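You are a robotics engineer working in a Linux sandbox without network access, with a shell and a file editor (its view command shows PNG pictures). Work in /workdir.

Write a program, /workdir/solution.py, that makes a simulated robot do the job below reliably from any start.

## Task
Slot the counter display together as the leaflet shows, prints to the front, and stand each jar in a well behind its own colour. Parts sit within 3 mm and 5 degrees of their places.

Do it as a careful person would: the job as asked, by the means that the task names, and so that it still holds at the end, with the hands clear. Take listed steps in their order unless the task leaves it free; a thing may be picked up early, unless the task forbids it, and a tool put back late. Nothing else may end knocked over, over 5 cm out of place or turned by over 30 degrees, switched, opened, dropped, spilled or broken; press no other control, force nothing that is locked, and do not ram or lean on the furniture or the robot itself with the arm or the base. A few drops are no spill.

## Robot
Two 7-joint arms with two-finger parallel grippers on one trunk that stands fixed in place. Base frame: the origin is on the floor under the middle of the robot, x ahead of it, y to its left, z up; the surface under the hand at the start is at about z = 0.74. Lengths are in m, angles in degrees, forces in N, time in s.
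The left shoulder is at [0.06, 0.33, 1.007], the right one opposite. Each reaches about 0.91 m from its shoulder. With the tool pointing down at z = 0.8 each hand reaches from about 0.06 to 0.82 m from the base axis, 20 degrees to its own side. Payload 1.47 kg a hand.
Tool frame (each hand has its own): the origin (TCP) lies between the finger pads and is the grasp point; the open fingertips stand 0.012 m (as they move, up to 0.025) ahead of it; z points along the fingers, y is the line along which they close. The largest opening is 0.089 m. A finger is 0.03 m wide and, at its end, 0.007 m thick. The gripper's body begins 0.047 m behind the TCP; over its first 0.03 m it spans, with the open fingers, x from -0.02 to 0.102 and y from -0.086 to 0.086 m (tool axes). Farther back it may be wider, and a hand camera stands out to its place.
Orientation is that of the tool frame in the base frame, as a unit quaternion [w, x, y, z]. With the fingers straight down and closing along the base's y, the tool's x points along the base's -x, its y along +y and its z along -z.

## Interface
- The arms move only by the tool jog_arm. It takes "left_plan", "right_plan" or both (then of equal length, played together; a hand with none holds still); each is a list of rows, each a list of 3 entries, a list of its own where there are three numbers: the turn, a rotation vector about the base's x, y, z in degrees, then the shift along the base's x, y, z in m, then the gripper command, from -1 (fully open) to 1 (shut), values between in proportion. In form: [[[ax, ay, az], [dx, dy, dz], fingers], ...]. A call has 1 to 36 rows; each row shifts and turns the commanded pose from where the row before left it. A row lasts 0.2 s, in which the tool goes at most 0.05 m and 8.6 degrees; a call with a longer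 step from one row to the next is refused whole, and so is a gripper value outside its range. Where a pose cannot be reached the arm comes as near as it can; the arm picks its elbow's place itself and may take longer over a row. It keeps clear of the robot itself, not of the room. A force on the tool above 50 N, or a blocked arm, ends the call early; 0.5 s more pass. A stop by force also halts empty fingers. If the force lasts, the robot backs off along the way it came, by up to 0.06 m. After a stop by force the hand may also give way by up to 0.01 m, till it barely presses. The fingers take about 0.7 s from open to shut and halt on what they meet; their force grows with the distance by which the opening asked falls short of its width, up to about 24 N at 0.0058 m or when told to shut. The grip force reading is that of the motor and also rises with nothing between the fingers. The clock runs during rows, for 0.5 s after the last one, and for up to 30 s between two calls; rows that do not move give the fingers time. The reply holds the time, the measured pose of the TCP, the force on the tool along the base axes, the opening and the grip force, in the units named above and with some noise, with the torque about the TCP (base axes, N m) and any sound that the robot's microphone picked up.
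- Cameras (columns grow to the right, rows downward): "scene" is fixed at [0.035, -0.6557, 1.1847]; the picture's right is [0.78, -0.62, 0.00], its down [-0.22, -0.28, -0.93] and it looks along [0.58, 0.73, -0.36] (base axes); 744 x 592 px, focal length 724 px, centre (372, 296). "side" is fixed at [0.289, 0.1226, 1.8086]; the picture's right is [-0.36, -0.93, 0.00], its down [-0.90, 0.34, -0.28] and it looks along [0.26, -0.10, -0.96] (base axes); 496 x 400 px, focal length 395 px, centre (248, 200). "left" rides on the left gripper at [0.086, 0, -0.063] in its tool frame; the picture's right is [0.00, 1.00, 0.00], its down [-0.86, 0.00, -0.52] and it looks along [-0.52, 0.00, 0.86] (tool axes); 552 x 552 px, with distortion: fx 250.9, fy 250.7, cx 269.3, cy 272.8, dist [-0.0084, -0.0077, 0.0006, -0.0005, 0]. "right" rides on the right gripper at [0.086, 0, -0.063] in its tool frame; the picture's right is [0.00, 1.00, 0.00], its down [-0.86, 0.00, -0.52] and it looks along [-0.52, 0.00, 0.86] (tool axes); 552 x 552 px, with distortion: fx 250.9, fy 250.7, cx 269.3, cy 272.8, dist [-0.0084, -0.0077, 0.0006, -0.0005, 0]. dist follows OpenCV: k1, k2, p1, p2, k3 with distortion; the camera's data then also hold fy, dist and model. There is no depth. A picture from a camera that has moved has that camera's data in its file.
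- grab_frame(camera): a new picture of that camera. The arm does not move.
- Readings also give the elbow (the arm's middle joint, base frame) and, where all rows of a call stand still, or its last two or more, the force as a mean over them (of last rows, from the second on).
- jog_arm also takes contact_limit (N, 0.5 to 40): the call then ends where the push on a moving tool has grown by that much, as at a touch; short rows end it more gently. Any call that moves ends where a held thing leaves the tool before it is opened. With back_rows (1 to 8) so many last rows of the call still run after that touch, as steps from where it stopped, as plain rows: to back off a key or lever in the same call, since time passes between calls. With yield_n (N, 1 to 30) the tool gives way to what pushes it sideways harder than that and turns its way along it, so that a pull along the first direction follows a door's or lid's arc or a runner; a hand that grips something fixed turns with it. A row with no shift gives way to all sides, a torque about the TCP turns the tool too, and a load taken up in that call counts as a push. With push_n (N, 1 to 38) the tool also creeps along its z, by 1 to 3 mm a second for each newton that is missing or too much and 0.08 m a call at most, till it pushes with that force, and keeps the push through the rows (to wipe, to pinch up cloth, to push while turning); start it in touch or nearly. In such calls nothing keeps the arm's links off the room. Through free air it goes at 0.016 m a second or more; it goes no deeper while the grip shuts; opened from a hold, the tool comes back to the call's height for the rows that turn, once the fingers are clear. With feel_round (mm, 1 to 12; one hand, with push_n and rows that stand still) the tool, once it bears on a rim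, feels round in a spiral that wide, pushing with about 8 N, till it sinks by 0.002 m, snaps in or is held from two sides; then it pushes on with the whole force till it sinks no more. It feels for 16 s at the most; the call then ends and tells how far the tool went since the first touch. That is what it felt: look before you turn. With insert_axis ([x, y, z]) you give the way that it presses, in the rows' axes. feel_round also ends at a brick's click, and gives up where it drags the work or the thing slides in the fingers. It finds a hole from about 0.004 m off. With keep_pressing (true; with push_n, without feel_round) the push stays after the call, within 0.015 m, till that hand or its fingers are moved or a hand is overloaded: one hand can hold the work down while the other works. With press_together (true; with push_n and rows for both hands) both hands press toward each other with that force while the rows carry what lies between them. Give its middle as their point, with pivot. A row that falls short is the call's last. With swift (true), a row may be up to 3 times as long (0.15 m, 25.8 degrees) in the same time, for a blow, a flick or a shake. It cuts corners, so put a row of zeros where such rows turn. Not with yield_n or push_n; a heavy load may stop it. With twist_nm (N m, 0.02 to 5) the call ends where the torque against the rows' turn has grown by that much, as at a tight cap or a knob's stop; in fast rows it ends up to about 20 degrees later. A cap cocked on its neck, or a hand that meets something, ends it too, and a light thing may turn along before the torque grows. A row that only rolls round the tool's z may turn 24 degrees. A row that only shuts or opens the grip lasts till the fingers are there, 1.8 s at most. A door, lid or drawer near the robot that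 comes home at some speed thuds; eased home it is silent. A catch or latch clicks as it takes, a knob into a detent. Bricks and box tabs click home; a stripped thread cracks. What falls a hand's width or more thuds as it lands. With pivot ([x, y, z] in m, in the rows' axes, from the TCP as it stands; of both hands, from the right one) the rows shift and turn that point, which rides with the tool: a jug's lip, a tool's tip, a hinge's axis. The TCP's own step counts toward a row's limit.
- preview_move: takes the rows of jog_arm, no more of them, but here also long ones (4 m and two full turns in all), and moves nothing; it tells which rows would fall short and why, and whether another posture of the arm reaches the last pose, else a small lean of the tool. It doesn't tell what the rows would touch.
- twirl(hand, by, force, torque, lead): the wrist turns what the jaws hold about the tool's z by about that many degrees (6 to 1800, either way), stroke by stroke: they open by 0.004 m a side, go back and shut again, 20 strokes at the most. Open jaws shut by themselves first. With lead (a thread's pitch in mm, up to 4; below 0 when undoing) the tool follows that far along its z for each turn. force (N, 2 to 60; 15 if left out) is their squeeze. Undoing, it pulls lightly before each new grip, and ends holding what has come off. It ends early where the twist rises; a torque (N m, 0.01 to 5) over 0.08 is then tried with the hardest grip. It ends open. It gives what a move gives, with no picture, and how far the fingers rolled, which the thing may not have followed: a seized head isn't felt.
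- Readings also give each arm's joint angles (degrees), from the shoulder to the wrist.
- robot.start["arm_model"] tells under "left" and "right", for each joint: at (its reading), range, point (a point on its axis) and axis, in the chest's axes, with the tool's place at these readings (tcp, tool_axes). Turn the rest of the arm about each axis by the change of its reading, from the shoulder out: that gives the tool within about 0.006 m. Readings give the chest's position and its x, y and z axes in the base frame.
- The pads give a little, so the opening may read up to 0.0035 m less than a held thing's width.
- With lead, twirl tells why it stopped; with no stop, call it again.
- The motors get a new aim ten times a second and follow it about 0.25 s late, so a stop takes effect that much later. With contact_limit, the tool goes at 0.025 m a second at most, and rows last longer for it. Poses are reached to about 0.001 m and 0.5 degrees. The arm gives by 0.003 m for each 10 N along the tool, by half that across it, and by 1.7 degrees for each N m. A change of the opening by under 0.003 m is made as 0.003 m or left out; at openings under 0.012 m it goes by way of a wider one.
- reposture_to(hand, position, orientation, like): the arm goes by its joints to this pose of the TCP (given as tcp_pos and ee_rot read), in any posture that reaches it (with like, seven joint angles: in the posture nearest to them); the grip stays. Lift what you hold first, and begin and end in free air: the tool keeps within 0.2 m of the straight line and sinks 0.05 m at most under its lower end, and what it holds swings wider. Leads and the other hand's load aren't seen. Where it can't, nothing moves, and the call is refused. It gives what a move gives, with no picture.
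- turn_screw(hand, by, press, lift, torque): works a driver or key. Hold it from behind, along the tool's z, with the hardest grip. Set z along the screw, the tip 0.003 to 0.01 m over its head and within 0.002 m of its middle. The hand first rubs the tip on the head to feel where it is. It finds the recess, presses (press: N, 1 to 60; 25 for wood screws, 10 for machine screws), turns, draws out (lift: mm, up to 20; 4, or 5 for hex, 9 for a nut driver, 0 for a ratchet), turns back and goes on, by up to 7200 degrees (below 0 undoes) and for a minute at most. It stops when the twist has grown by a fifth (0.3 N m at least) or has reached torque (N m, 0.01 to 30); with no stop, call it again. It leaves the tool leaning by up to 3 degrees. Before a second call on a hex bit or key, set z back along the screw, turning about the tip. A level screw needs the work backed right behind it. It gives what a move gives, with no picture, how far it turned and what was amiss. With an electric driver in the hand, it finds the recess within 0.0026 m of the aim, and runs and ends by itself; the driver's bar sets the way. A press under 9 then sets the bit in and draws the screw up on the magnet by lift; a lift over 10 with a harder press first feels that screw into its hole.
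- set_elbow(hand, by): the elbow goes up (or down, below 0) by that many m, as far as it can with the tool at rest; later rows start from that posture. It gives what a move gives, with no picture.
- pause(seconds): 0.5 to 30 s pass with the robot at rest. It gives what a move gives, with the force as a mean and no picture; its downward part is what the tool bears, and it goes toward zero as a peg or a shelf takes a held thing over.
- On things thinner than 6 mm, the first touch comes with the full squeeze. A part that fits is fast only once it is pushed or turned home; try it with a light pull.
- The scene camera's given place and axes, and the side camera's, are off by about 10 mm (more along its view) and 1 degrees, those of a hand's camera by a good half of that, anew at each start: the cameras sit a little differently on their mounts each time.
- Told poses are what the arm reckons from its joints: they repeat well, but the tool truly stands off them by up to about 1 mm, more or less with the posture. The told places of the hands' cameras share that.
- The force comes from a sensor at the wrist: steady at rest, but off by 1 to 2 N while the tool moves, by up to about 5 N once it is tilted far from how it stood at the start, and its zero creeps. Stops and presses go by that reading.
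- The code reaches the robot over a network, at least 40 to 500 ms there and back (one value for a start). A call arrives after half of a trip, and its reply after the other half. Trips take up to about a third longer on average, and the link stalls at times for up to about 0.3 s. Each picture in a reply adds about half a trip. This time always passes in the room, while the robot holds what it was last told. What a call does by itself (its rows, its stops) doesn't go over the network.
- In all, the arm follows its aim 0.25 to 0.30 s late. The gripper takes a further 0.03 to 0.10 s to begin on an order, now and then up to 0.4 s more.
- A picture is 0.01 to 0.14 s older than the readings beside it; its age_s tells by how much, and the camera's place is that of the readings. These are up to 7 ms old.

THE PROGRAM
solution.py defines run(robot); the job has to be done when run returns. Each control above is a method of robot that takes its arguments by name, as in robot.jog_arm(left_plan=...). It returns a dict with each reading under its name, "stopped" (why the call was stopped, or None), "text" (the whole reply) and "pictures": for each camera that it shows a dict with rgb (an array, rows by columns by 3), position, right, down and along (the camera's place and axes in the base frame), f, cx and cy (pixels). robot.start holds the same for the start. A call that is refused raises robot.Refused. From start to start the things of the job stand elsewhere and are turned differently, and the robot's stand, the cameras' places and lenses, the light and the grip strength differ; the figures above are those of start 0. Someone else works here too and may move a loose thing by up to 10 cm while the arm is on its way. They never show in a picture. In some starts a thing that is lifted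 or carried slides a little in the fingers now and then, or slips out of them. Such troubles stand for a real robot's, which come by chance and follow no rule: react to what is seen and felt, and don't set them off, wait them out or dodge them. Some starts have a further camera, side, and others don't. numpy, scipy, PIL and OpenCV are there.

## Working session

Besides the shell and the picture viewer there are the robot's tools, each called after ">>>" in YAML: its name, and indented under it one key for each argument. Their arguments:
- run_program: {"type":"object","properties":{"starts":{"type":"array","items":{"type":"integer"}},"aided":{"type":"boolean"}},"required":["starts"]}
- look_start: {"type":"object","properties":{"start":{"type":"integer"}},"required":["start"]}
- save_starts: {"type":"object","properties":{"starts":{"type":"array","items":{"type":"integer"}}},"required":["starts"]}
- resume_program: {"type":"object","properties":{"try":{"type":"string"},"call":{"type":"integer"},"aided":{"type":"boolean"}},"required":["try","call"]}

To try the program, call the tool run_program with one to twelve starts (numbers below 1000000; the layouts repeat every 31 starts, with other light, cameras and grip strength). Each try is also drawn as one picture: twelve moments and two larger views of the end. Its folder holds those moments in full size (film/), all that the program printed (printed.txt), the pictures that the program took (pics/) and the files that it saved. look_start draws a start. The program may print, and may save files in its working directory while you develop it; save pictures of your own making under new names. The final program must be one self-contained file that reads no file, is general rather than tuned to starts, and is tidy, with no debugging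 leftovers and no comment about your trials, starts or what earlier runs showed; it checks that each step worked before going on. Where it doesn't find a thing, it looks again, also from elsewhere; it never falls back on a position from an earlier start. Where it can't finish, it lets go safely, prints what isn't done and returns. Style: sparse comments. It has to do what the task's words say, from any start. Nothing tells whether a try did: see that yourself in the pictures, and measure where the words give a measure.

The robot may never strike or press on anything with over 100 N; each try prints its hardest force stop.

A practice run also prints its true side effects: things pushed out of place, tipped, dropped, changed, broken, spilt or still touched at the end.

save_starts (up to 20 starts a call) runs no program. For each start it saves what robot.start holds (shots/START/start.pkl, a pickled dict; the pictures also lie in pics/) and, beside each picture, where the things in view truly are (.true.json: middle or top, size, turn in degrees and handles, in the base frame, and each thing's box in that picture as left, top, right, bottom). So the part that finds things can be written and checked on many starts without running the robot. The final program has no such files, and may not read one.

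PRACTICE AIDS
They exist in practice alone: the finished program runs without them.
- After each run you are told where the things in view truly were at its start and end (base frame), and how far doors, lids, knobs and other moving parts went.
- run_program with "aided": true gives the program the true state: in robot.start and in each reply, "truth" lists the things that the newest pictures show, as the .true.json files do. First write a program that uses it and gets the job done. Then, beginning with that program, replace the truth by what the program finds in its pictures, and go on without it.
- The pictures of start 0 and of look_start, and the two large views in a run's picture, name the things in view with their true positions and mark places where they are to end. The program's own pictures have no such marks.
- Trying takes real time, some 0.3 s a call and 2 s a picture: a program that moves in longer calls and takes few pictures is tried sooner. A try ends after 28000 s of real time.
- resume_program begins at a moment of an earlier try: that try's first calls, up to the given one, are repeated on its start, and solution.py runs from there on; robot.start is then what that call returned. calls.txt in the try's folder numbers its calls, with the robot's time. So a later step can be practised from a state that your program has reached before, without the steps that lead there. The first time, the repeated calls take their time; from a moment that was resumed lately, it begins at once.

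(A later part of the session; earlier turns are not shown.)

```bash
cd /workdir && cat src/e_cell.py src/f_job.py | head -c 29000
```

```text
MAT = (-192, 100), (-423, 423), (-BASE_THICK - 9, -BASE_THICK)
# How far a thing may be off its estimate, in its own axes: at first sight, under the hand, and in the display
LOOSE = {"base": (9, 9, 9, 0.3, 0.3, 3), "side": (3, 2, 0.7, 2, 0.3, 1), "deck": (4, 4, 0.7, 0.3, 0.3, 2),
         "jar": (4, 4, 0.7, 0.2, 0.2, 0), **dict.fromkeys(CROSS_BOARDS, (2, 3, 0.7, 0.3, 2, 1))}
CLOSE = {**LOOSE, "side": (1, 2, 0.2, 2, 0.1, 1), **dict.fromkeys(CROSS_BOARDS, (2, 1, 0.2, 0.1, 2, 1))}
FITTED = {"base": None, "side": (0.4, 0.3, 0.2, 0.7, 0.1, 0.2), "deck": (0.5, 0.7, 0.3, 0.2, 0.3, 0.2),
          "jar": (0.7, 0.7, 0.5, 0.3, 0.3, 0), **dict.fromkeys(CROSS_BOARDS, (0.4, 0.6, 0.3, 0.2, 0.7, 0.2))}
ARM_ERROR = (0.5, 0.5, 0.5, 0.12, 0.12, 0.12)
PARTS = [(kind, None) for kind in (*CROSS_BOARDS, "side", "side", "deck", "deck")]
PARTS += 2 * [("jar", colour) for colour in HUES]


def overlaps(thing, things, depth=1):
    points = np.vstack([thing.shape.points, [T[:3, 3] for T, _ in thing.shape.boxes]])
    return Room(things).clearance(apply(thing.T, points)) < -depth


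def showing(views, thing):
    centre = apply(thing.T, thing.shape.points.mean(0))
    return [v for v in views if v.inside(v.project(centre), -20) and np.linalg.norm(v.camera[:3, 3] - centre) < 560]


def recognise(kind, colour, views, things, rests, centre, extent, count=1):
    """Things of a kind that show round a centre and are not among the known ones, the clearest first."""
    found = []
    for T in sweep(views, Thing(kind, np.eye(4), colour), rests, centre, extent, 3 + 2 * count):
        thing = Thing(kind, T, colour)
        seen = showing(views, thing)
        length = 0 if kind == "side" else 1
        ranges = {0: (5, 1), 1: (5, 1)} if kind == "jar" else {length: (24, 1.5), 1 - length: (4, 1), 5: (2, 1)}
        if search(seen, thing, things, nearby(T, ranges), 1.8, 100) > 0.2 and not overlaps(thing, things):
            share, points = fit(seen, {thing: LOOSE[kind]}, things)[thing]
            if share > 0.4 and points > 30:
                found.append((share, thing))
    kept = []
    for _, thing in sorted(found, key=lambda pair: -pair[0]):
        if not overlaps(thing, things + kept):
            kept.append(thing)
    return kept[:count]


def fallen(kind, colour, views, things, cloud, guesses):
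    """The pose, of any sort, in which a thing of this kind best explains a cloud of points, or None.

    The guesses are tried too. The last of them is where it was, and there it may be mostly hidden.
    """
    shape, best, most = SHAPES[kind], None, 0
    poses = list(jar_poses(views, Thing(kind, np.eye(4), colour), things, cloud, 3) if colour
                 else outline_poses(shape, cloud, 8))
    if kind == "deck":
        poses += [T @ pose(DECK_THICK * Z, 180 * Y) for T in poses[:3]]
    for T in poses + guesses:
        thing = Thing(kind, T, colour)
        if kind in CROSS_BOARDS and not print_shows(thing, views, things):
            thing.T = T @ pose(turn=180 * Z)
        ranges = {**dict.fromkeys(range(3), (4, 2)), **dict.fromkeys((3, 4) if colour else (), (8, 8))}
        search(views, thing, things, nearby(thing.T, ranges, shape.middle), 1.8, 80)
        share, points = fit(views, {thing: (5, 5, 5, 5, 5, 0 if colour else 5)}, things, (4, 3, 2, 1.5))[thing]
        merit = (share - (0.45 if colour else 0.58)) * points - (10 if T is guesses[-1] and not colour else 45)
        if merit > most and not overlaps(thing, things, 3):
            best, most = thing.T, merit
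    if not colour or best is None:
        return best
    axis = best[:3, 2]
    if abs(axis[2]) > np.cos(np.radians(10)):  # it can't rest that little off upright
        thing = Thing(kind, facing(apply(best, shape.middle), axis * Z, Y) @ pose(-shape.middle), colour)
        fit(views, {thing: (5, 5, 5, 0, 0, 0)}, things, (3, 2, 1.5))
        return thing.T
    return facing(best[:3, 3], axis, np.cross(axis, 0.3 * X - Z))


def holder(thing):
    """The blocks between which a board stands at the start."""
    apart, half = {"side": (50, 3), "header": (61, 7)}.get(thing.kind, (70, 3))
    frame = thing.T @ pose(turn=(0, 0, 90 * (thing.kind == "side")))
    return [box((x * half, x * (half + 8.5)), (y - 9, y + 9), (0, 12), frame) for x in (1, -1) for y in (apart, -apart)]


def label_colours(views, things):
    """The colours printed on the front board, in the order of the wells."""
    strength = np.zeros((len(WELLS), len(HUES)))
    blockers = [b for thing in things for b in thing.boxes()]
    for front, view, (i, y) in itertools.product((t for t in things if t.kind == "front"), views, enumerate(WELLS)):
        P = apply(front.T, [(-3, y + dy, z) for dy in range(-18, 19, 4) for z in range(14, 32, 3)])
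        px = view.project(P)
        px = px[view.inside(px) & ~hidden(P, view.camera[:3, 3], blockers + view.hands)]
        strength[i] += [sample(view.layer(colour), px).sum() for colour in HUES]
    order = max(itertools.permutations(range(len(HUES))), key=lambda p: strength[range(len(WELLS)), p].sum())
    if (strength.argmax(1) != order).sum() > 1:
        raise Trouble("the colours on the front board can't be read")
    return [list(HUES)[k] for k in order]


class Cell:
    """Both hands, and what is known of the things round them."""

    def __init__(self, robot):
        readings = dict(robot.start)
        self.hands = left, right = [Hand(robot, name, readings) for name in ("left", "right")]
        left.other, right.other = right, left
        self.base, self.things, self.lost, self.leaflet = None, [], [], []
        self.fixtures = [box((330, 1200), (-700, 700), (TABLE, TABLE + 185))]

    def room(self, without=None, boxes=()):
        return Room([t for t in self.things if t is not without], [*self.fixtures, *self.leaflet, *boxes], TABLE)

    def way(self, hand, start, joints, goal):
        if Room(boxes=hand.other.bulk()).clearance(apply(goal, hand.points())) < 5:
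            return None
        return clear_way(hand.arm, self.room(hand.held, hand.other.bulk()), hand.points(SAG), start, joints, goal)

    def glide(self, hand, goal):
        way = self.way(hand, hand.aim, hand.joints, goal)
        if way is None or way and not hand.can(way):
            return False
        if not hand.move(way, 16 if hand.held else 30):
            raise Trouble(f"the {hand.name} hand was stopped on its way")
        return True

    def park(self, hand):
        if not hand.held:
            hand.open(13, wait=False)
        if not any(self.retire(h) and h is hand for h in (hand, hand.other, hand) if h is hand or not h.held):
            raise Trouble(f"the {hand.name} hand finds no way out")

    def retire(self, hand):
        """Takes a hand out of the way. Returns whether it got there."""
        goals = [hand.ready(share * hand.joints[6])[0] for share in (1, 0.6, 0)]
        if gap(hand.T, goals[0])[0] < 20 or any(self.glide(hand, goal) for goal in goals):
            return True
        high = shifted(hand.aim, np.clip(goals[0][:3, 3] - hand.aim[:3, 3], (-150, -100, 0), (0, 100, 300)))
        hand.move(route(hand.arm, self.room(hand.held, hand.other.bulk()), hand.points(), hand.aim, high) or [])
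        return hand.T[2, 3] > high[2, 3] - 40 and hand.reposture(*hand.ready(0))

    def travel(self, hand, goal):
        """Goes there directly, or by way of a fresh posture. Returns whether there was a way."""
        if self.glide(hand, goal):
            return True
        if hand.held:
            hand.raise_elbow()
            if self.glide(hand, goal):
                return True
        q = hand.arm.solve(goal)
        if hand.arm.margin(q) < 4 or self.way(hand, *hand.ready(q[6]), goal) is None:
            return False
        self.park(hand)
        return hand.reposture(*hand.ready(q[6])) and self.glide(hand, goal)

    def withdraw(self, hand, height, touch=8):
        """Goes up, or back along the fingers, whichever leaves more room."""
        room = self.room(hand.held)

        def merit(way):
            steps = trace([hand.aim, *way], 5)[1:]
            return min(min(room.clearance(apply(T, hand.points())), hand.arm.spare(T) + 2) for T in steps)

        back = -hand.aim[:3, 2]
        ways = [[shifted(hand.aim, height * unit(Z + k * back) / max(0.6, unit(Z + k * back)[2]))] for k in (0, 1, 9)]
        return hand.move(max(ways, key=lambda way: round(merit(way))), 5, touch)

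    def fits(self, hand, T, room):
        q = hand.arm.solve(T) if hand.arm.spare(T) > 10 else None
        return (hand.arm.margin(q) > 12 and room.clearance(apply(T, gripper_points(13))) > 16
                and room.clearance(hand.arm.link_points(q)) > 10)

    def glance(self, hand, target, swing, elevation, spin, distance=360):
        """Views of the target from the front, swung toward the hand's side: one, or none if it can't be had."""
        room = self.room(boxes=hand.other.bulk())
        for higher, further, turn in itertools.product((0, 10, 20, -12), (0, 40), np.add(spin, (0, 45, -45, 90, -90))):
            T = gaze(target, 180 - hand.side * swing, min(89, elevation + higher), distance + further, hand.side * turn)
            if self.fits(hand, T, room) and self.travel(hand, T):
                return [hand.look()]
        return []

    def scan(self, hand, target, *angles):
        """A view of the target and some more from close beside it, to tell depth by."""
        views, start = self.glance(hand, target, *angles, 330), hand.aim
        for d in ((0, 55, 0), (-45, 0, -25), (0, -55, 0), (45, 0, 25)) if views else ():
            if len(views) < 4 and self.glide(hand, start @ pose(d)):
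                views.append(hand.look())
        return views

    def calibrate(self, hand):
        """Finds the base and, from several views of it, how the camera sits on the hand."""
        rests = [pose((0, 0, TABLE + BASE_THICK + dz), (0, 0, a)) for dz in (0, 10, 20) for a in range(-9, 10, 3)]
        for x, y in ((600, 60), (650, -100), (650, 220), (500, 60)):
            if self.base:
                break
            views = self.glance(hand, np.array([x, y, TABLE]), 0, 62, 0, 380)
            if views:
                self.things = recognise("base", None, views, [], rests, (x, y), (220, 260))
                self.base = next(iter(self.things), None)
        if not self.base:
            raise Trouble("the base is not to be seen")
        views = []
        for angles in ((-5, 50, 0), (-15, 60, 180), (25, 72, 90), (65, 55, 0), (70, 60, 180), (25, 68, 270)):
            for view in self.glance(hand, self.base.T[:3, 3], *angles, 340):
                seen = Thing("base", self.base.T)
                for extent, step, width in ((30, 3, 3), (4, 1, 1.5)):
                    search([view], seen, [], nearby(seen.T, dict.fromkeys(range(3), (extent, step))), width, 100)
                if fit([view], {seen: (5, 5, 5, 1, 1, 1)}, [])[seen][0] > 0.4:
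                    view.error = inv(view.tool) @ self.base.T @ inv(seen.T) @ view.tool
                    views.append(view)
            fit(views, {self.base: LOOSE["base"]}, [], (3, 1.5), ARM_ERROR, [hand.mount], {hand.mount: NOMINAL_MOUNT})
        if len(views) < 3:
            raise Trouble(f"the {hand.name} camera can't be set by the base")
        return views

    def place_leaflet(self, face):
        self.leaflet = [box((0, 400), (-650, 190), (-60, 260), face)]

    def rests(self, kind, turn):
        """Ways that a thing may stand on the mat, turned by so much at most."""
        yaws = [0] if kind == "jar" else range(-turn, turn + 1, 3)
        return [pose((self.base.T[2, 3] - BASE_THICK) * Z, (turn_of(self.base.T)[2] + a) * Z) for a in yaws]

    def astray(self, thing):
        return not thing.upright() or abs(thing.T[2, 3] - self.base.T[2, 3] + BASE_THICK) > 4

    def missing(self, views, things):
        """Those things that the views should show and don't."""
        found = fit(views, dict.fromkeys(things), self.things, (3,), slack=2.5)
        return [t for t in things if found[t][1] > 40 * len(views) and found[t][0] < 0.25]

    def inspect(self, centre, elevation):
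        """Views of a place, and the points in them that no known thing explains."""
        hand = self.hands[int(centre[1] < 0)]
        self.park(hand.other)
        views = self.scan(hand, centre, 0, elevation, 90)
        cloud = edge_cloud(views, np.arange(TABLE - 6, centre[2] + 180, 3)) if len(views) > 2 else np.zeros((0, 3))
        for angles in ((40, 55, 0), (-30, 55, 0)):
            views += self.glance(hand, centre, *angles, 330)
        return views, cloud[np.abs(cloud[:, 0] - self.base.T[0, 3] + 60) < 210]

    def forget(self, things):
        for thing in [t for t in things if t in self.things]:
            thing.placed = None
            self.things.remove(thing)
            self.lost.append(thing)

    def seek(self, lost):
        """Looks for things that are not where they were, further and further round."""
        first = apply(lost[0].T, lost[0].shape.middle)
        first[2] = np.clip(first[2] - 120, TABLE + 30, TABLE + 100)
        others = [apply(self.base.T, (x, y, 0)) for x in (-110, 20) for y in range(-400, 401, 200)]
        others.sort(key=lambda p: np.linalg.norm(p - first))
        for centre, elevation in zip((first, first, *others), itertools.cycle((72, 89))):
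            self.forget(lost)
            views, cloud = self.inspect(centre, elevation)
            near = [t for t in self.things if np.linalg.norm(t.T[:2, 3] - centre[:2]) < 250]
            lost += self.missing(views, [t for t in near if t.kind == "jar" or not t.placed and t is not self.base])
            self.forget(lost)
            for thing in lost if views else ():
                loose = cloud[Room(self.things, self.fixtures[1:], TABLE).depths(cloud) > 3]
                rests = self.rests(thing.kind, 45 if thing.kind == "deck" else 6)
                standing = recognise(thing.kind, thing.colour, views, self.things, rests, centre, (170, 170))
                T = fallen(thing.kind, thing.colour, views, self.things, loose, [t.T for t in (*standing, thing)])
                if T is not None:
                    thing.T = T
                    self.things.append(thing)
                    self.lost.remove(thing)
            lost = [t for t in lost if t not in self.things]
            if not lost:
                return

    def survey(self):
        """Finds the base and every part. Returns the colours on the front board."""
        for hand in self.hands:
            hand.open(13, wait=False)
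            hand.move([shifted(hand.T, max(1, 1080 - hand.T[2, 3]) * Z)])
            hand.reposture(*hand.ready(0))
        views = []
        for hand in self.hands:
            views += self.calibrate(hand)
            self.place_leaflet(self.base.T @ pose((130, 0, -BASE_THICK), (0, 15, 0)))
            for angles in ((0, 75, 90), (35, 55, 0), (-25, 50, 0)):
                views += self.glance(hand, apply(self.base.T, (-40, 290 * hand.side, 0)), *angles)
            self.park(hand)
        self.take_stock(views)
        for x, y in ((-120, 420), (0, 150)):
            for hand in self.hands if self.lost else ():
                views += self.glance(hand, apply(self.base.T, (x, y * hand.side, 0)), 20, 70, 90)
                self.park(hand)
            self.take_stock(views)
        mounts = [hand.mount for hand in self.hands]
        found = fit(views, {t: LOOSE[t.kind] for t in self.things}, self.things, (2.5, 1.5), ARM_ERROR, mounts,
                    dict.fromkeys(mounts, NOMINAL_MOUNT))
        self.fixtures = [box(*MAT, self.base.T), box((-102, 103), (-138, 138), (-BASE_THICK, -9), self.base.T)]
        self.fixtures += [b for t in self.things if t.kind in ("side", *CROSS_BOARDS) for b in holder(t)]
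        self.forget([t for t in self.things[1:] if found[t][0] < (0.45 if t.colour else 0.58)])
        if self.lost:
            self.seek(list(self.lost))
        for thing in self.things:
            thing.places.append(thing.T)
        return label_colours(views, self.things)

    def take_stock(self, views):
        """Adds the parts that stand on the mat in the views."""
        self.lost = []
        for kind, colour in dict.fromkeys(PARTS):
            count = PARTS.count((kind, colour)) - sum((t.kind, t.colour) == (kind, colour) for t in self.things)
            if count:
                rests, centre = self.rests(kind, 24 if kind == "deck" else 6), apply(self.base.T, (-60, 0, 0))
                found = recognise(kind, colour, views, self.things, rests, centre, (210, 480), count)
                self.things += found
                self.lost += [Thing(kind, self.base.T, colour) for _ in range(count - len(found))]


Step = namedtuple("Step", "name kind colour seat")
NUDGES = [(0, 0), (0, 0), (0.5, 0.5), (-0.5, -0.5), (0, 0), (1, -1), (-1, 1), (-0.5, 0.5), (0.5, -0.5),
          (0, 1.5), (0, -1.5), (0, 0)]


def seated(thing, seat):
    """The pose that the thing would have in the seat, turned as it is where that is free."""
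    yaw = np.degrees(np.arctan2(*(inv(seat) @ thing.T)[1::-1, 0]))
    return seat @ pose(turn=(0, 0, {"jar": yaw, "deck": 180 * round(yaw / 180)}.get(thing.kind, 0)))


def misfit(thing, seat):
    """How far the thing stands off its seat along x and y, and over it, at the worst points."""
    points = thing.shape.points[thing.shape.points[:, 2] < 60]
    d = apply(thing.T, points) - apply(seated(thing, seat), points)
    return (*np.abs(d[:, :2]).max(0), d[:, 2].max())


class Job(Cell):
    def __init__(self, robot):
        super().__init__(robot)
        self.steps, self.tries, self.failed = [], collections.Counter(), collections.defaultdict(list)

    @property
    def done(self):
        return {thing.placed: thing for thing in self.things if thing.placed}

    def leaflet_steps(self, colours):
        """The leaflet's steps. Each seat is worked out from the parts that it rests on."""
        def in_groove(y):
            def seat():
                first = self.done.get("left side board") if y < 0 else None
                drift = apply(inv(self.base.T) @ first.T, (0, 0, 40))[1] - SPAN if first else 0
                return self.base.T @ pose((0, y + np.clip(drift, -0.6, 0.6), -GROOVE_DEPTH))
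            return seat

        def across(u, engaged, bottom):
            def seat():
                a, b = (apply(self.done[side + " side board"].T, (u, 0, engaged)) for side in ("left", "right"))
                return facing((a + b) / 2, self.base.T[:3, 2], a - b) @ pose((0, 0, bottom - engaged))
            return seat

        def on(name, p):
            def seat():
                T = self.done[name].T
                return facing(T[:3, 3], T[:3, 2], T[:3, 1] * np.sign(T[:3, 1] @ self.base.T[:3, 1])) @ pose(p)
            return seat

        steps = [Step("left side board", "side", None, in_groove(SPAN)),
                 Step("right side board", "side", None, in_groove(-SPAN)),
                 Step("lower deck", "deck", None, across(-38.5, 54, 44)),
                 Step("upper deck", "deck", None, across(35, 99, 89)),
                 Step("back board", "back", None, across(68, 70, GROOVE_DEPTH)),
                 Step("riser", "riser", None, across(2, 70, GROOVE_DEPTH)),
                 Step("front board", "front", None, across(-70.5, 36, GROOVE_DEPTH)),
                 Step("header", "header", None, on("back board", (0, 0, 137.5)))]
        return steps + [Step(f"{colour} jar in the {deck}", "jar", colour, on(deck, (0, y, DECK_THICK - WELL_DEPTH)))
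                        for deck in ("upper deck", "lower deck") for y, colour in zip(WELLS, colours)]

    def confirm(self, view, thing):
        """Whether the thing still stands there, as far as the view tells. Its place is brought up to date."""
        before, across = thing.T, int(HANDLING[thing.kind].closing[1])
        if len(Edges(view, thing, self.things).P) < 15:
            return True
        ranges = {"jar": {0: (6, 1), 1: (6, 1)}, "deck": {0: (5, 1), 1: (5, 1), 5: (2, 1)}}
        ranges, slack = ranges.get(thing.kind, {across: (1, 1), 4 - across: (4, 0.5)}), CLOSE[thing.kind]
        if self.astray(thing):
            ranges, slack = dict.fromkeys(range(3), (3, 1.5)), (1.5, 1.5, 1.5, 1, 1, thing.kind != "jar")
        search([view], thing, self.things, nearby(before, ranges), 2)
        if fit([view], {thing: slack}, self.things, priors={thing: before})[thing][0] > 0.4:
            return True
        thing.T = before
        return False

    def strays(self, hand, thing):
        """Looks at a thing and its loose neighbours, and returns those that are gone."""
        view, ahead = hand.look(), apply(hand.T, [(0, 0, 50)])
        near = [t for t in self.things if t is not thing and t.kind in ("jar", "deck") and not t.placed
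                and Room([t]).clearance(ahead, far=130) < 130]
        return [thing] * (not self.confirm(view, thing)) + self.missing([view], near)

    def seize(self, leg):
        """Closes the hand that stands round the thing. Returns whether it has it."""
        hand, thing, grip = leg.hand, leg.thing, leg.grip
        lag = (hand.aim - thing.T @ leg.take.stance @ grip.tool)[:3, 3]
        if np.linalg.norm(lag) > 4:
            return False
        if grip.hook:
            under, *swing = swung(shifted(thing.T, max(0, lag[2]) * Z), grip)
            hand.move([under], 1.5, touch=8)
            hand.open(0)
            hand.move(swing, 5, touch=15)
        elif grip.depth < 4:
            hand.move([backed_off(thing.T @ leg.take.stance, grip, -1)], 2)
        return hand.pinch(thing, grip)

    def fetch(self, leg):
        """Picks the thing up. Returns False if things have moved and it takes a new plan."""
        hand, thing, above = leg.hand, leg.thing, leg.grip.depth + APPROACH

        def tool(distance):
            return backed_off(thing.T @ leg.take.stance, leg.grip, distance)

        self.park(hand.other)
        if not self.travel(hand, tool(above)):
            raise Trouble("there is no way to it")
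        hand.open(leg.take.opening)
        gone = self.strays(hand, thing)
        if gone:
            self.seek(gone)
            return False
        hand.move([tool(above), tool(0)], 4, touch=6)
        edge_on = leg.grip.width == 5  # then little of it shows between the fingers
        if gap(hand.T, tool(0))[0] < 3 and (self.confirm(hand.look(), thing) or edge_on):
            if self.seize(leg):
                thing.places.append(hand.T @ hand.grasp)
                if not self.withdraw(hand, lift_height(hand.arm, self.room(thing), hand.points(SAG), hand.aim), 15):
                    raise Trouble("it does not lift")
                return True
            hand.open(leg.take.opening)
        hand.move([shifted(hand.aim, (tool(above) - tool(0))[:3, 3])], 4, touch=8)
        self.seek([thing])
        raise Trouble("it could not be gripped")

    def hand_over(self, giver, taker):
        """Passes the held thing to the other hand."""
        hand, thing, above = taker.hand, taker.thing, taker.grip.depth + APPROACH

        def tool(distance):
            return backed_off(thing.T @ taker.take.stance, taker.grip, distance)

        self.park(hand)
        if not self.travel(giver.hand, giver.put @ inv(giver.hand.grasp)):
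            raise Trouble("there is no way to the other hand")
        if not any(self.travel(hand, T) for T in entries(taker, thing.T)):
            raise Trouble("the other hand can't come to it")
        hand.open(taker.take.opening)
        for distance in (above - 8, 0):
            self.gauge(giver.hand)
            reached = hand.move([tool(above - 8), tool(distance)], 5, touch=5)
        if reached and hand.pinch(thing, taker.grip):
            giver.hand.open(openings(giver.grip.width)[1])
            hand, taker = giver.hand, giver
        else:
            hand.open(taker.take.opening)
        away = (hand.aim @ inv(taker.grip.tool))[:3, :3] @ taker.grip.out
        hand.move([shifted(hand.aim, (taker.grip.depth + APPROACH + 45) * away)], 6, touch=8)
        self.park(hand)
        if giver.hand.held:
            raise Trouble("the other hand could not grip it")

    def post(self, hand, thing, seat):
        """Brings the free hand to where its camera sees the thing go in, face on."""
        worker = hand.other
        low = shifted(seat, HANDLING[thing.kind].mouth * Z)
        points = apply(low, thing.shape.points[::len(thing.shape.points) // 60])
        target, face = points.mean(0), self.base.T[:3, int(thing.kind == "side")]
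        lowered = [(shifted(T, (seat - thing.T)[:3, 3]), half) for T, half in worker.bulk()]
        room = self.room(boxes=worker.bulk() + lowered)
        blockers = [b for t in self.things if t is not thing for b in t.boxes()]
        blockers += [(low @ inv(worker.grasp) @ T, half) for T, half in gripper_boxes(worker.opening)]
        options = []
        for place in itertools.product(range(60, 301, 15), (28, 42, 56), (230, 290)):
            eye = apply(gaze(target, *place, 0), NOMINAL_MOUNT[:3, 3])
            cost = 3 - 3 * abs(unit(target - eye) @ face) + 4 * hidden(points, eye, blockers).mean() + place[2] / 120
            options += [(cost + 0.3 * (spin % 180 > 0), gaze(target, *place, spin)) for spin in range(0, 360, 45)]
        options.sort(key=lambda option: option[0])
        fitting = (T for _, T in options if self.fits(hand, T, room))
        if not any(self.travel(hand, T) for T in itertools.islice(fitting, 20)):
            raise Trouble("there is no place to watch from")

    def measure(self, hand, thing, slack, poses, priors=None):
        """Finds the thing and what it goes into in the pictures of both hands."""
        views = [hand.look(), hand.other.look()]
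        targets = {t: FITTED[t.kind] for t in self.things if t is self.base or t.placed and t.kind != "jar"}
        before, best = {t: t.T for t in (*targets, thing)}, None
        for searching in (False, True):
            if searching:
                search(views, thing, self.things, poses, 2)
            found = fit(views, {**targets, thing: slack}, self.things, (3.5, 2, 1.5), ARM_ERROR, priors=priors)
            if best is None or found[thing][0] > best[0][0] + 0.03:
                best = found[thing], {t: t.T for t in before if t is thing or found[t][0] > 0.55}
            for t, T in before.items():
                t.T = T
            if best[0][0] > 0.8:
                break
        (share, points), after = best
        if share < 0.4 or points < 30:
            return False
        for t, T in after.items():
            t.T = T
        return True

    def gauge(self, hand):
        """Measures how the thing sits in the fingers."""
        if not hand.holding():
            raise Trouble("it has slipped out")
        thing, closing = hand.held, np.abs(hand.hold.tool[:3, 1]).round()
        firm = closing @ HANDLING[thing.kind].closing
        slack = np.r_[np.where(closing, 0.7, 4), np.where(closing, 3, 0.2 if firm else 2.5)]
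        slack[5] *= thing.kind != "jar"
        grasp = squared(hand.hold, hand.grasp) if firm else hand.grasp
        poses = nearby(hand.T, {0: (12, 2), 2: (12, 2), 4: (8, 1)}, (0, 0, 15))
        if not firm:
            poses = np.vstack([poses, nearby(hand.T, {3: (8, 1), 4: (20, 1.5), 5: (4, 1)}, (0, 0, 20))])
        if not self.measure(hand, thing, slack, poses @ grasp, {thing: hand.T @ grasp}):
            raise Trouble("it is not seen in the hand")
        hand.grasp = inv(hand.T) @ thing.T

    def stops(self, hand, goal):
        """Poses to pass on the way to a goal, so that a load that falls stays on the mat."""
        kind, (ahead, aside, _) = hand.held.kind, self.base.T[:3, :3].T
        here, there = (apply(inv(self.base.T), (T @ hand.grasp)[:3, 3])[1] for T in (hand.aim, goal))
        if kind == "jar" and abs(here) > 170:
            return [shifted(goal, (170 * np.sign(here) - there) * aside)]
        if kind == "header":
            return [shifted(goal, -45 * ahead)]
        if kind == "back" and hand.held.upright():
            return [T @ pose(turn=-12 * aside @ T[:3, :3]) for T in (hand.aim, shifted(goal, -55 * ahead))]
        return []

    def insert(self, leg, step):
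        """Lines the held thing up over its seat, lets it in as far as the fingers can go, and lets go."""
        hand, thing, how, site = leg.hand, leg.thing, HANDLING[step.kind], leg.put

        def tool(rise, nudge=(0, 0)):
            return shifted(step.seat() @ site.stance, (*nudge, rise)) @ inv(hand.grasp)

        extra = (8,) if step.kind == "jar" else (24, 12)
        high = how.hover + next((h for h in extra if hand.arm.spare(tool(how.hover + h)) > 8), 0)
        for stop in self.stops(hand, tool(high)):
            self.glide(hand, stop)
        if not self.travel(hand, tool(high)):
            raise Trouble("there is no way to its place")
        self.post(hand.other, thing, step.seat() @ site.stance)
        self.gauge(hand)
        grip = 
```

```bash
cd /workdir && cat src/e_cell.py src/f_job.py | tail -c +29001
```

```text
leg.grip._replace(tool=inv(hand.grasp))
        site = put_site(hand.arm, self.room(thing), thing, step.seat(), grip, 40, site.stance) or site
        hand.move([tool(high), tool(how.hover), tool(how.mouth + 6)], 4, touch=5)
        for attempt, nudge in enumerate(NUDGES):
            self.gauge(hand)
            if gap(hand.T, tool(0))[1] > 10:
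                raise Trouble("it can't be turned into line")
            end = site.rise or -0.5
            hand.move([tool(how.mouth + 5, nudge), tool(how.mouth + 2, nudge), tool(end, nudge)], 1.4, touch=5)
            self.gauge(hand)
            x, y, over = misfit(thing, step.seat() @ site.stance)
            in_line = x < 3 and y < (0.6 + 0.2 * attempt if thing.kind == "side" else 3)
            if in_line and over < min(site.rise + 3, how.mouth - 2.5):
                hand.open(site.opening)
                self.withdraw(hand, leg.grip.depth + APPROACH - 6)
                return
            hand.move([shifted(hand.aim, (how.mouth + 6 - min(over, how.mouth)) * Z)], 3)
        raise Trouble("it does not go in")

    def settle(self, leg, step):
        """Checks that the thing sits home, and presses it with the shut fingertips if it stands high."""
        hand, thing, how = leg.hand, leg.thing, HANDLING[step.kind]
        slack = (1.5, 1.5, 6, 1.5, 1.5, 0.7 * (thing.kind != "jar"))
        for force in (6, 12, None):
            heights, home = np.arange(-1, max(0, misfit(thing, step.seat())[2]) + 1), seated(thing, step.seat())
            poses = np.array([between(shifted(thing.T, (h - heights[-1]) * Z), shifted(home, h * Z), share)
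                              for h in heights for share in (0, 0.25, 0.5, 0.75, 1)])
            if not self.measure(hand, thing, slack, poses):
                break
            x, y, over = misfit(thing, step.seat())
            if max(x, y) > 4 or over > how.mouth:
                break
            if over < 2:
                thing.placed = step.name
                return
            if force:
                down = shifted(thing.T @ inv(hand.grasp), (leg.grip.depth - over - 1) * Z)
                hand.open(0)
                hand.move([shifted(down, (over + 6) * Z), down], 1.4, touch=force)
                hand.move([shifted(down, (APPROACH - 4) * Z)], 4)
        thing.T = home
        self.seek([thing])
        raise Trouble("it was not seen to sit right")

    def put_back(self, hand):
        """Sets the held thing down where it has rested before, or else right under the hand."""
        thing, opening, end = hand.held, openings(hand.hold.width)[0], None
        for goal in (T @ inv(hand.grasp) for T in thing.places[::-1]):
            if end is None and hand.holding() and self.room(thing).clearance(apply(goal, gripper_points(opening))) > -1:
                with contextlib.suppress(Trouble):
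                    self.park(hand.other)
                    end = shifted(goal, -Z) if self.travel(hand, shifted(goal, LIFT * Z)) else None
        if hand.holding():
            lowest = apply(thing.T, thing.shape.points)[:, 2].min()
            hand.move([shifted(hand.aim, (TABLE - lowest) * Z) if end is None else end], 2, touch=5)
            hand.open(opening)
        hand.held = None
        self.withdraw(hand, 50)

    def recover(self):
        """Frees the hands after a step went wrong, and finds what they had."""
        for hand in self.hands:
            thing = hand.held
            if thing:
                self.put_back(hand)
                self.seek([thing])

    def candidates(self, step):
        return [t for t in self.things if (t.kind, t.colour) == (step.kind, step.colour) and not t.placed]

    def plan(self, step):
        """A way to do the step, or none; one that clears up a fallen thing comes first."""
        things, seat, failed = self.candidates(step), step.seat(), self.failed[step.name]
        way_in = [Thing(step.kind, shifted(seat, h * Z)) for h in np.linspace(0, HANDLING[step.kind].hover, 3)]
        blocking = {t for t in self.things if t is not self.base and not t.placed and overlaps(t, way_in)}
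        for group in (*([t] for t in things if self.astray(t)), [t for t in things if not self.astray(t)]):
            group = [t for t in group if blocking <= {t}]
            if group:
                plans = [direct_plan(self.hands, [(t, self.room(t)) for t in group], seat, failed)]
                if not plans[0] or effort(plans[0]) > DETOUR:
                    plans.append(relay_plan(self.hands, group[0], self.room(group[0]), seat, failed, self.base.T[:3, 3]))
                if any(plans):
                    return min(filter(None, plans), key=effort)
        return []

    def attempt(self, step):
        """One try at a step."""
        for thing in self.candidates(step):
            if np.all(np.less(misfit(thing, step.seat()), (4, 4, 2.5))):
                thing.placed = step.name
                return
        self.tries[step.name] += 1
        legs = self.plan(step)
        if not legs:
            self.tries[step.name] += 2
            self.seek([t for t in self.lost + self.things if t.kind == step.kind and not t.placed
                       and t.colour == step.colour])
            raise Trouble("no grip fits" if self.candidates(step) else "it is not to be seen")
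        try:
            if self.fetch(legs[0]):
                for giver, taker in zip(legs, legs[1:]):
                    self.hand_over(giver, taker)
                self.insert(legs[-1], step)
                self.settle(legs[-1], step)
        except Trouble:
            self.failed[step.name] += legs
            self.recover()
            raise

    def open_steps(self):
        return [step for step in self.steps if step.name not in self.done]

    def next_step(self):
        """The first open step. A jar that gives trouble waits for the others; a board holds up all the rest."""
        steps = self.open_steps()
        if steps and steps[0].kind == "jar":
            steps.sort(key=lambda step: self.tries[step.name] // 6)
        return steps[0] if steps and self.tries[steps[0].name] < 9 else None

    def review(self):
        """Looks the display over, and seeks what has been knocked out of it."""
        views = []
        for hand in self.hands[::-1]:
            self.park(hand.other)
            views += self.glance(hand, apply(self.base.T, (0, 0, 90)), 15, 50, 0, 300)
        gone = self.missing(views, [t for t in self.done.values() if t.kind in ("jar", "header")])
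        if gone:
            self.seek(gone)

    def work(self):
        self.steps = self.leaflet_steps(self.survey())
        for _ in range(3):
            for step in iter(self.next_step, None):
                try:
                    self.attempt(step)
                except Trouble as trouble:
                    print(f"Trouble with the {step.name}: {trouble}.")
            self.review()
            if not self.next_step():
                return

    def finish(self):
        """Lets go of what is still held and takes the hands away."""
        for hand in self.hands:
            with contextlib.suppress(Trouble):
                if hand.held:
                    self.put_back(hand)
        for hand in self.hands:
            with contextlib.suppress(Trouble):
                self.park(hand)


def run(robot):
    job = Job(robot)
    try:
        job.work()
    except Trouble as trouble:
        print(f"Stopped: {trouble}.")
    job.finish()
    for name in [step.name for step in job.open_steps()] if job.steps else ["whole job"]:
        print(f"Not done: the {name}.")
```

```bash
cd /workdir && cat src/c_motion.py
```

```text
class Arm:
    """Joint model of one arm, in radians."""

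    def __init__(self, model, chest):
        self.at, self.limits = np.radians(model["at"]), np.radians(model["range"])
        self.limits[5, 0] = np.radians(12)  # keeps the wrist from flipping over
        self.limits[6] += np.radians((-14, 14))  # the elbow swings to make up for the last joint
        self.points = np.array(model["point"]) * 1e3 + chest
        self.axes = unit(np.array(model["axis"]))
        self.tool = pose(np.array(model["tcp"]) * 1e3 + chest, turn_of(np.array(model["tool_axes"]).T))
        self.shoulder, elbow, wrist = self.points[[1, 3, 5]]
        self.length = np.linalg.norm(elbow - self.shoulder) + np.linalg.norm(wrist - elbow)
        local = apply(inv(self.tool), wrist)
        self.back, self.aside = -local[2], np.hypot(*local[:2])

    def spare(self, T):
        """How much further the wrist could stretch."""
        s = (self.shoulder - T[:3, 3]) @ T[:3, :3]
        return self.length - np.hypot(s[2] + self.back, np.hypot(*s[:2]) - self.aside)

    def frames(self, q):
        F, points, axes = np.eye(4), [], []
        for point, axis, angle in zip(self.points, self.axes, q - self.at):
            points.append(apply(F, point))
            axes.append(F[:3, :3] @ axis)
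            step = pose(turn=np.degrees(angle) * axis)
            step[:3, 3] = point - step[:3, :3] @ point
            F = F @ step
        return F @ self.tool, np.array(points), np.array(axes)

    def solve(self, T, seed=None):
        """Joint angles with the elbow up, or None. The last joint may lie past its range."""
        q = seed
        if seed is None:
            d = T[:3, 3] - self.back * T[:3, 2] - self.shoulder
            q = np.array([np.arctan2(d[1], d[0]) * self.axes[0, 2], 0.3, 0, 1.6, 0, 1.2, 0])
            F, _, axes = self.frames(q)
            q[6] = np.arctan2(np.cross(F[:3, 1], T[:3, 1]) @ axes[6], F[:3, 1] @ T[:3, 1])
        for i in range(50):
            F, points, axes = self.frames(q)
            miss = np.r_[T[:3, 3] - F[:3, 3], 250 * cv2.Rodrigues(T[:3, :3] @ F[:3, :3].T)[0].ravel()]
            if (i > 5 or seed is not None) and np.linalg.norm(miss) < 0.5:
                if seed is None:
                    q[6] = (q[6] + np.pi) % (2 * np.pi) - np.pi
                return q
            J = np.vstack([np.cross(axes, F[:3, 3] - points).T, 250 * axes.T])
            inverse = J.T @ np.linalg.inv(J @ J.T + 30 * np.eye(6))
            pull = -q * (0, 0, 0.5, 0, 0.05, 0, 0) * (i < 12 and seed is None)
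            step = inverse @ miss + pull - inverse @ (J @ pull)
            q = q + step / max(1, np.abs(step).max() / 0.4)
        return None

    def margin(self, q):
        """Degrees to the nearest joint limit."""
        return -180 if q is None else np.degrees(np.min([q - self.limits[:, 0], self.limits[:, 1] - q]))

    def follow(self, poses, q):
        """Joint angles along poses, or None where they come near a limit."""
        postures, least = [], min(4, self.margin(self.solve(poses[0], q)) - 1)
        for T in poses:
            q = self.solve(T, q)
            if q is None or self.margin(q) < least:
                return None
            postures.append(q)
        return postures

    def link_boxes(self, q):
        points = self.frames(q)[1]
        return [rod(points[a], points[b], r) for a, b, r in ((1, 3, 60), (3, 5, 52), (5, 6, 45))]

    def bulk(self, q, opening):
        """Boxes round the arm and its hand, with some room to spare."""
        tool = self.frames(q)[0]
        boxes = [(tool @ T, half) for T, half in gripper_boxes(opening)] + self.link_boxes(q)
        return [(T, half + 12) for T, half in boxes]

    def link_points(self, q):
        return skin(self.link_boxes(q)[1:], 36)


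def rod(a, b, radius):
    return box((-radius, radius), (-radius, radius), (-radius, np.linalg.norm(b - a) + radius), facing(a, b - a, Y + 0.1))


def between(A, B, share):
    T = pose(turn=share * turn_of(B @ inv(A))) @ A
    T[:3, 3] = A[:3, 3] + share * (B[:3, 3] - A[:3, 3])
    return T


def trace(poses, step=15, turn=6):
    out = [poses[0]]
    for A, B in zip(poses, poses[1:]):
        n = max(1, int(np.ceil(np.max(np.divide(gap(A, B), (step, turn))))))
        out += [between(A, B, k / n) for k in range(1, n + 1)]
    return out


@functools.lru_cache(None)
def gripper_points(opening):
    boxes = gripper_boxes(opening)
    return np.vstack([skin(boxes[:5], 11), skin(boxes[5:], 6)])


def laden_points(opening, thing, grasp, sag):
    """Points of a hand and its load, in the tool's frame, with room for the load to slide down by a vector."""
    points = apply(grasp, thing.shape.points)
    return np.vstack([gripper_points(round(opening)), points, points - sag])


class Room:
    """Obstacles, for measuring clearances."""

    def __init__(self, things=(), boxes=(), floor=-np.inf):
        self.things, self.boxes, self.floor = things, boxes, floor
        solids = [(b, False) for thing in things if thing.kind != "jar" for b in thing.boxes()]
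        solids += [(box((-JAR_RADIUS, JAR_RADIUS), (-JAR_RADIUS, JAR_RADIUS), (0, JAR_HEIGHT), thing.T), True)
                   for thing in things if thing.kind == "jar"]
        self.solids = solids + [(b, False) for b in boxes]
        centres = np.array([T[:3, 3] for (T, _), _ in self.solids]).reshape(-1, 3)
        spreads = np.array([np.abs(T[:3, :3]) @ half for (T, half), _ in self.solids]).reshape(-1, 3)
        self.low, self.high = centres - spreads, centres + spreads

    def plus(self, things, boxes):
        return Room([*self.things, *things], [*self.boxes, *boxes], self.floor)

    def depths(self, points):
        """Roughly how far each point lies outside everything."""
        least = points[:, 2] - self.floor
        for (T, half), _ in self.solids:
            least = np.minimum(least, (np.abs((points - T[:3, 3]) @ T[:3, :3]) - half).max(1))
        return least

    def clearance(self, points, far=24.0):
        """Least distance of the points from anything, below zero inside it, far at most."""
        P = np.ascontiguousarray(points.T)
        low, high = P.min(1), P.max(1)
        least = min(far, low[2] - self.floor)
        apart = np.maximum(self.low - high, low - self.high).max(1)
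        for k in np.argsort(apart):
            if apart[k] >= least or least < -3:
                break
            near = P[:, P[2] < self.high[k, 2] + max(least, 0)]
            if near.size:
                (T, half), is_round = self.solids[k]
                d = np.abs(T[:3, :3].T @ (near - T[:3, 3:]))
                d = np.array([np.hypot(d[0], d[1]), d[2]]) - half[1:, None] if is_round else d - half[:, None]
                depth = d.max(0).min()
                if depth < least:
                    least = min(least, depth if depth < 0 else np.sqrt((np.maximum(d, 0) ** 2).sum(0).min()))
        return least


def route(arm, room, points, start, goal, need=14.0, spare=3.0):
    """The shortest clear way up, across and down for the points that ride with the tool, or None."""
    ends = [(T, min(need, room.clearance(apply(T, points)) - 1)) for T in (start, goal)]
    spare = min(spare, arm.spare(start) - 0.1, arm.spare(goal) - 0.1)

    def clear(T):
        limit = min(c + 0.3 * max(0, np.linalg.norm((T - E)[:2, 3]) - 10) for E, c in ends)
        return arm.spare(T) >= spare and room.clearance(apply(T, points)) >= min(need, limit)

    def over(T, z, back):
        return shifted(T, (-back, 0, max(0, z - T[2, 3])))

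    low = min(start[2, 3], goal[2, 3])
    ways = [[start, goal]]
    for rise, back in itertools.product((0, 15, 30, 50, 75, 100, 130, 170, 220, 280), (0, 20, 60, 140)):
        a, b = over(start, low + rise, back), over(goal, low + rise, back)
        ways.append([start, a, b, goal])
        if back:
            ways += [[start, over(start, low + rise, 0), b, goal], [start, a, over(goal, low + rise, 0), goal],
                     [start, over(start, low + rise, 0), a, b, over(goal, low + rise, 0), goal]]
    ways.sort(key=lambda way: sum(np.linalg.norm((A - B)[:3, 3]) for A, B in zip(way, way[1:])) + len(way))
    known = {}

    def leg_clear(A, B):
        key = A.tobytes(), B.tobytes()
        if key not in known:
            steps = trace([A, B])
            known[key] = all(clear(steps[k]) for k in np.argsort(np.arange(len(steps)) % 4, kind="stable"))
        return known[key]

    for way in ways:
        if all(arm.spare(T) >= spare for T in way) and all(leg_clear(A, B) for A, B in zip(way, way[1:])):
            return [B for A, B in zip(way, way[1:]) if max(gap(A, B)) > 0.01]
    return None


def clear_way(arm, room, points, start, joints, goal):
    """A route that the joints can follow with the arm's links clear, or None."""
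    way = route(arm, room, points, start, goal)
    postures = way is not None and arm.follow(trace([start, *way], 50, 15), joints)
    return way if postures and all(room.clearance(arm.link_points(q)) > 0 for q in postures[1:]) else None


class Hand:
    def __init__(self, robot, name, readings):
        self.robot, self.name, self.readings = robot, name, readings
        self.side = 1 if name == "left" else -1
        self.arm = Arm(robot.start["arm_model"][name], np.array(robot.start["chest position"]) * 1e3)
        self.mount, self.other = Mount(), None
        self.aim, self.grip = self.T, -1.0
        self.held, self.hold, self.grasp = None, None, None

    def read(self, what):
        return np.array(self.readings[f"{self.name}_{what}"], float)

    @property
    def T(self):
        w, x, y, z = self.read("ee_rot")
        return pose(self.read("tcp_pos") * 1e3, Rotation.from_quat([x, y, z, w]).as_rotvec(degrees=True))

    @property
    def opening(self):
        return float(self.read("opening")) * 1e3

    @property
    def joints(self):
        return np.radians(self.read("joint angles"))

    def holding(self):
        return self.held is not None and self.opening > self.hold.width - 3.6

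    def boxes(self):
        T = self.T
        return [(T @ B, half) for B, half in gripper_boxes(self.opening)]

    def bulk(self):
        return self.arm.bulk(self.joints, self.opening)

    def points(self, sag=0):
        if self.held:
            return laden_points(self.opening, self.held, self.grasp, sag * self.T[2, :3])
        return gripper_points(round(self.opening))

    def take(self, reply):
        self.readings.update({k: v for k, v in reply.items() if k.startswith(("left_", "right_"))})
        if self.held:
            self.held.T = self.T @ self.grasp
        return reply["stopped"]

    def rows(self, poses):
        return [[turn_of(B @ inv(A)).tolist(), ((B - A)[:3, 3] / 1e3).tolist(), self.grip]
                for A, B in zip(poses, poses[1:])]

    def can(self, way):
        rows = self.rows(trace([self.aim, *way], 400, 60))
        try:
            return "fall short" not in self.robot.preview_move(**{self.name + "_plan": rows})["text"]
        except self.robot.Refused:
            return False

    def jog(self, poses, **options):
        try:
            stopped = self.take(self.robot.jog_arm(**{self.name + "_plan": self.rows(poses)}, **options))
        except self.robot.Refused:
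            return False
        astray = stopped or gap(self.T, poses[-1])[0] > 2
        self.aim = self.T if astray else between(poses[-1], self.T, 0.5)
        return not stopped

    def move(self, way, step=30, touch=None):
        """Goes through poses at step mm a row. Returns whether it got there without a stop."""
        poses = [self.aim]
        for T in way:
            poses += trace([poses[-1], T], step, min(7.5, step))[1:] + [T]
        poses.pop()
        options = {"contact_limit": touch} if touch else {}
        if not all(self.jog(poses[k:k + 37], **options) for k in range(0, len(poses) - 1, 36)):
            return False
        if way and not touch and 2 < gap(self.T, way[-1])[0] < 10:
            self.jog([self.aim, way[-1]])
        distance, angle = gap(self.T, way[-1]) if way else (0, 0)
        return distance < 4 and angle < 2

    def open(self, width, wait=True):
        self.grip = float(np.clip(1 - 2 * width / 88.8, -1, 1))
        if width:
            self.held = None
        if wait:
            self.jog([self.aim] * 3)

    def pinch(self, thing, grip):
        """Shuts the fingers. Returns whether they have the thing."""
        self.open(0)
        if abs(self.opening - grip.width) < 3.6:
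            self.held, self.hold, self.grasp = thing, grip, inv(grip.tool)
        return self.held is thing

    def raise_elbow(self):
        with contextlib.suppress(self.robot.Refused):
            self.take(self.robot.set_elbow(hand=self.name, by=0.3))

    def ready(self, roll):
        """A pose out of the way, with the last joint near this angle, and its posture."""
        q = self.arm.solve(facing((370, 410 * self.side, 1090), -Z, Y))
        q[6] = np.clip(roll, -2.6, 2.6)
        return self.arm.frames(q)[0], q

    def reposture(self, T, q):
        x, y, z, w = Rotation.from_matrix(T[:3, :3]).as_quat()
        try:
            stopped = self.take(self.robot.reposture_to(hand=self.name, position=(T[:3, 3] / 1e3).tolist(),
                                                        orientation=[w, x, y, z], like=np.degrees(q).tolist()))
        except self.robot.Refused:
            return False
        self.aim = self.T if stopped or gap(self.T, T)[0] > 2 else T
        return not stopped

    def look(self):
        picture = self.robot.grab_frame(camera=self.name)["pictures"][self.name]
        axes = np.array([picture["right"], picture["down"], picture["along"]]).T
        tool = pose(self.T[:3, 3], turn_of(axes @ NOMINAL_MOUNT[:3, :3].T))
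        blockers = self.boxes()[:-1] + self.other.boxes() + self.other.arm.link_boxes(self.other.joints)[1:]
        return View(picture, tool, self.mount, blockers)
```

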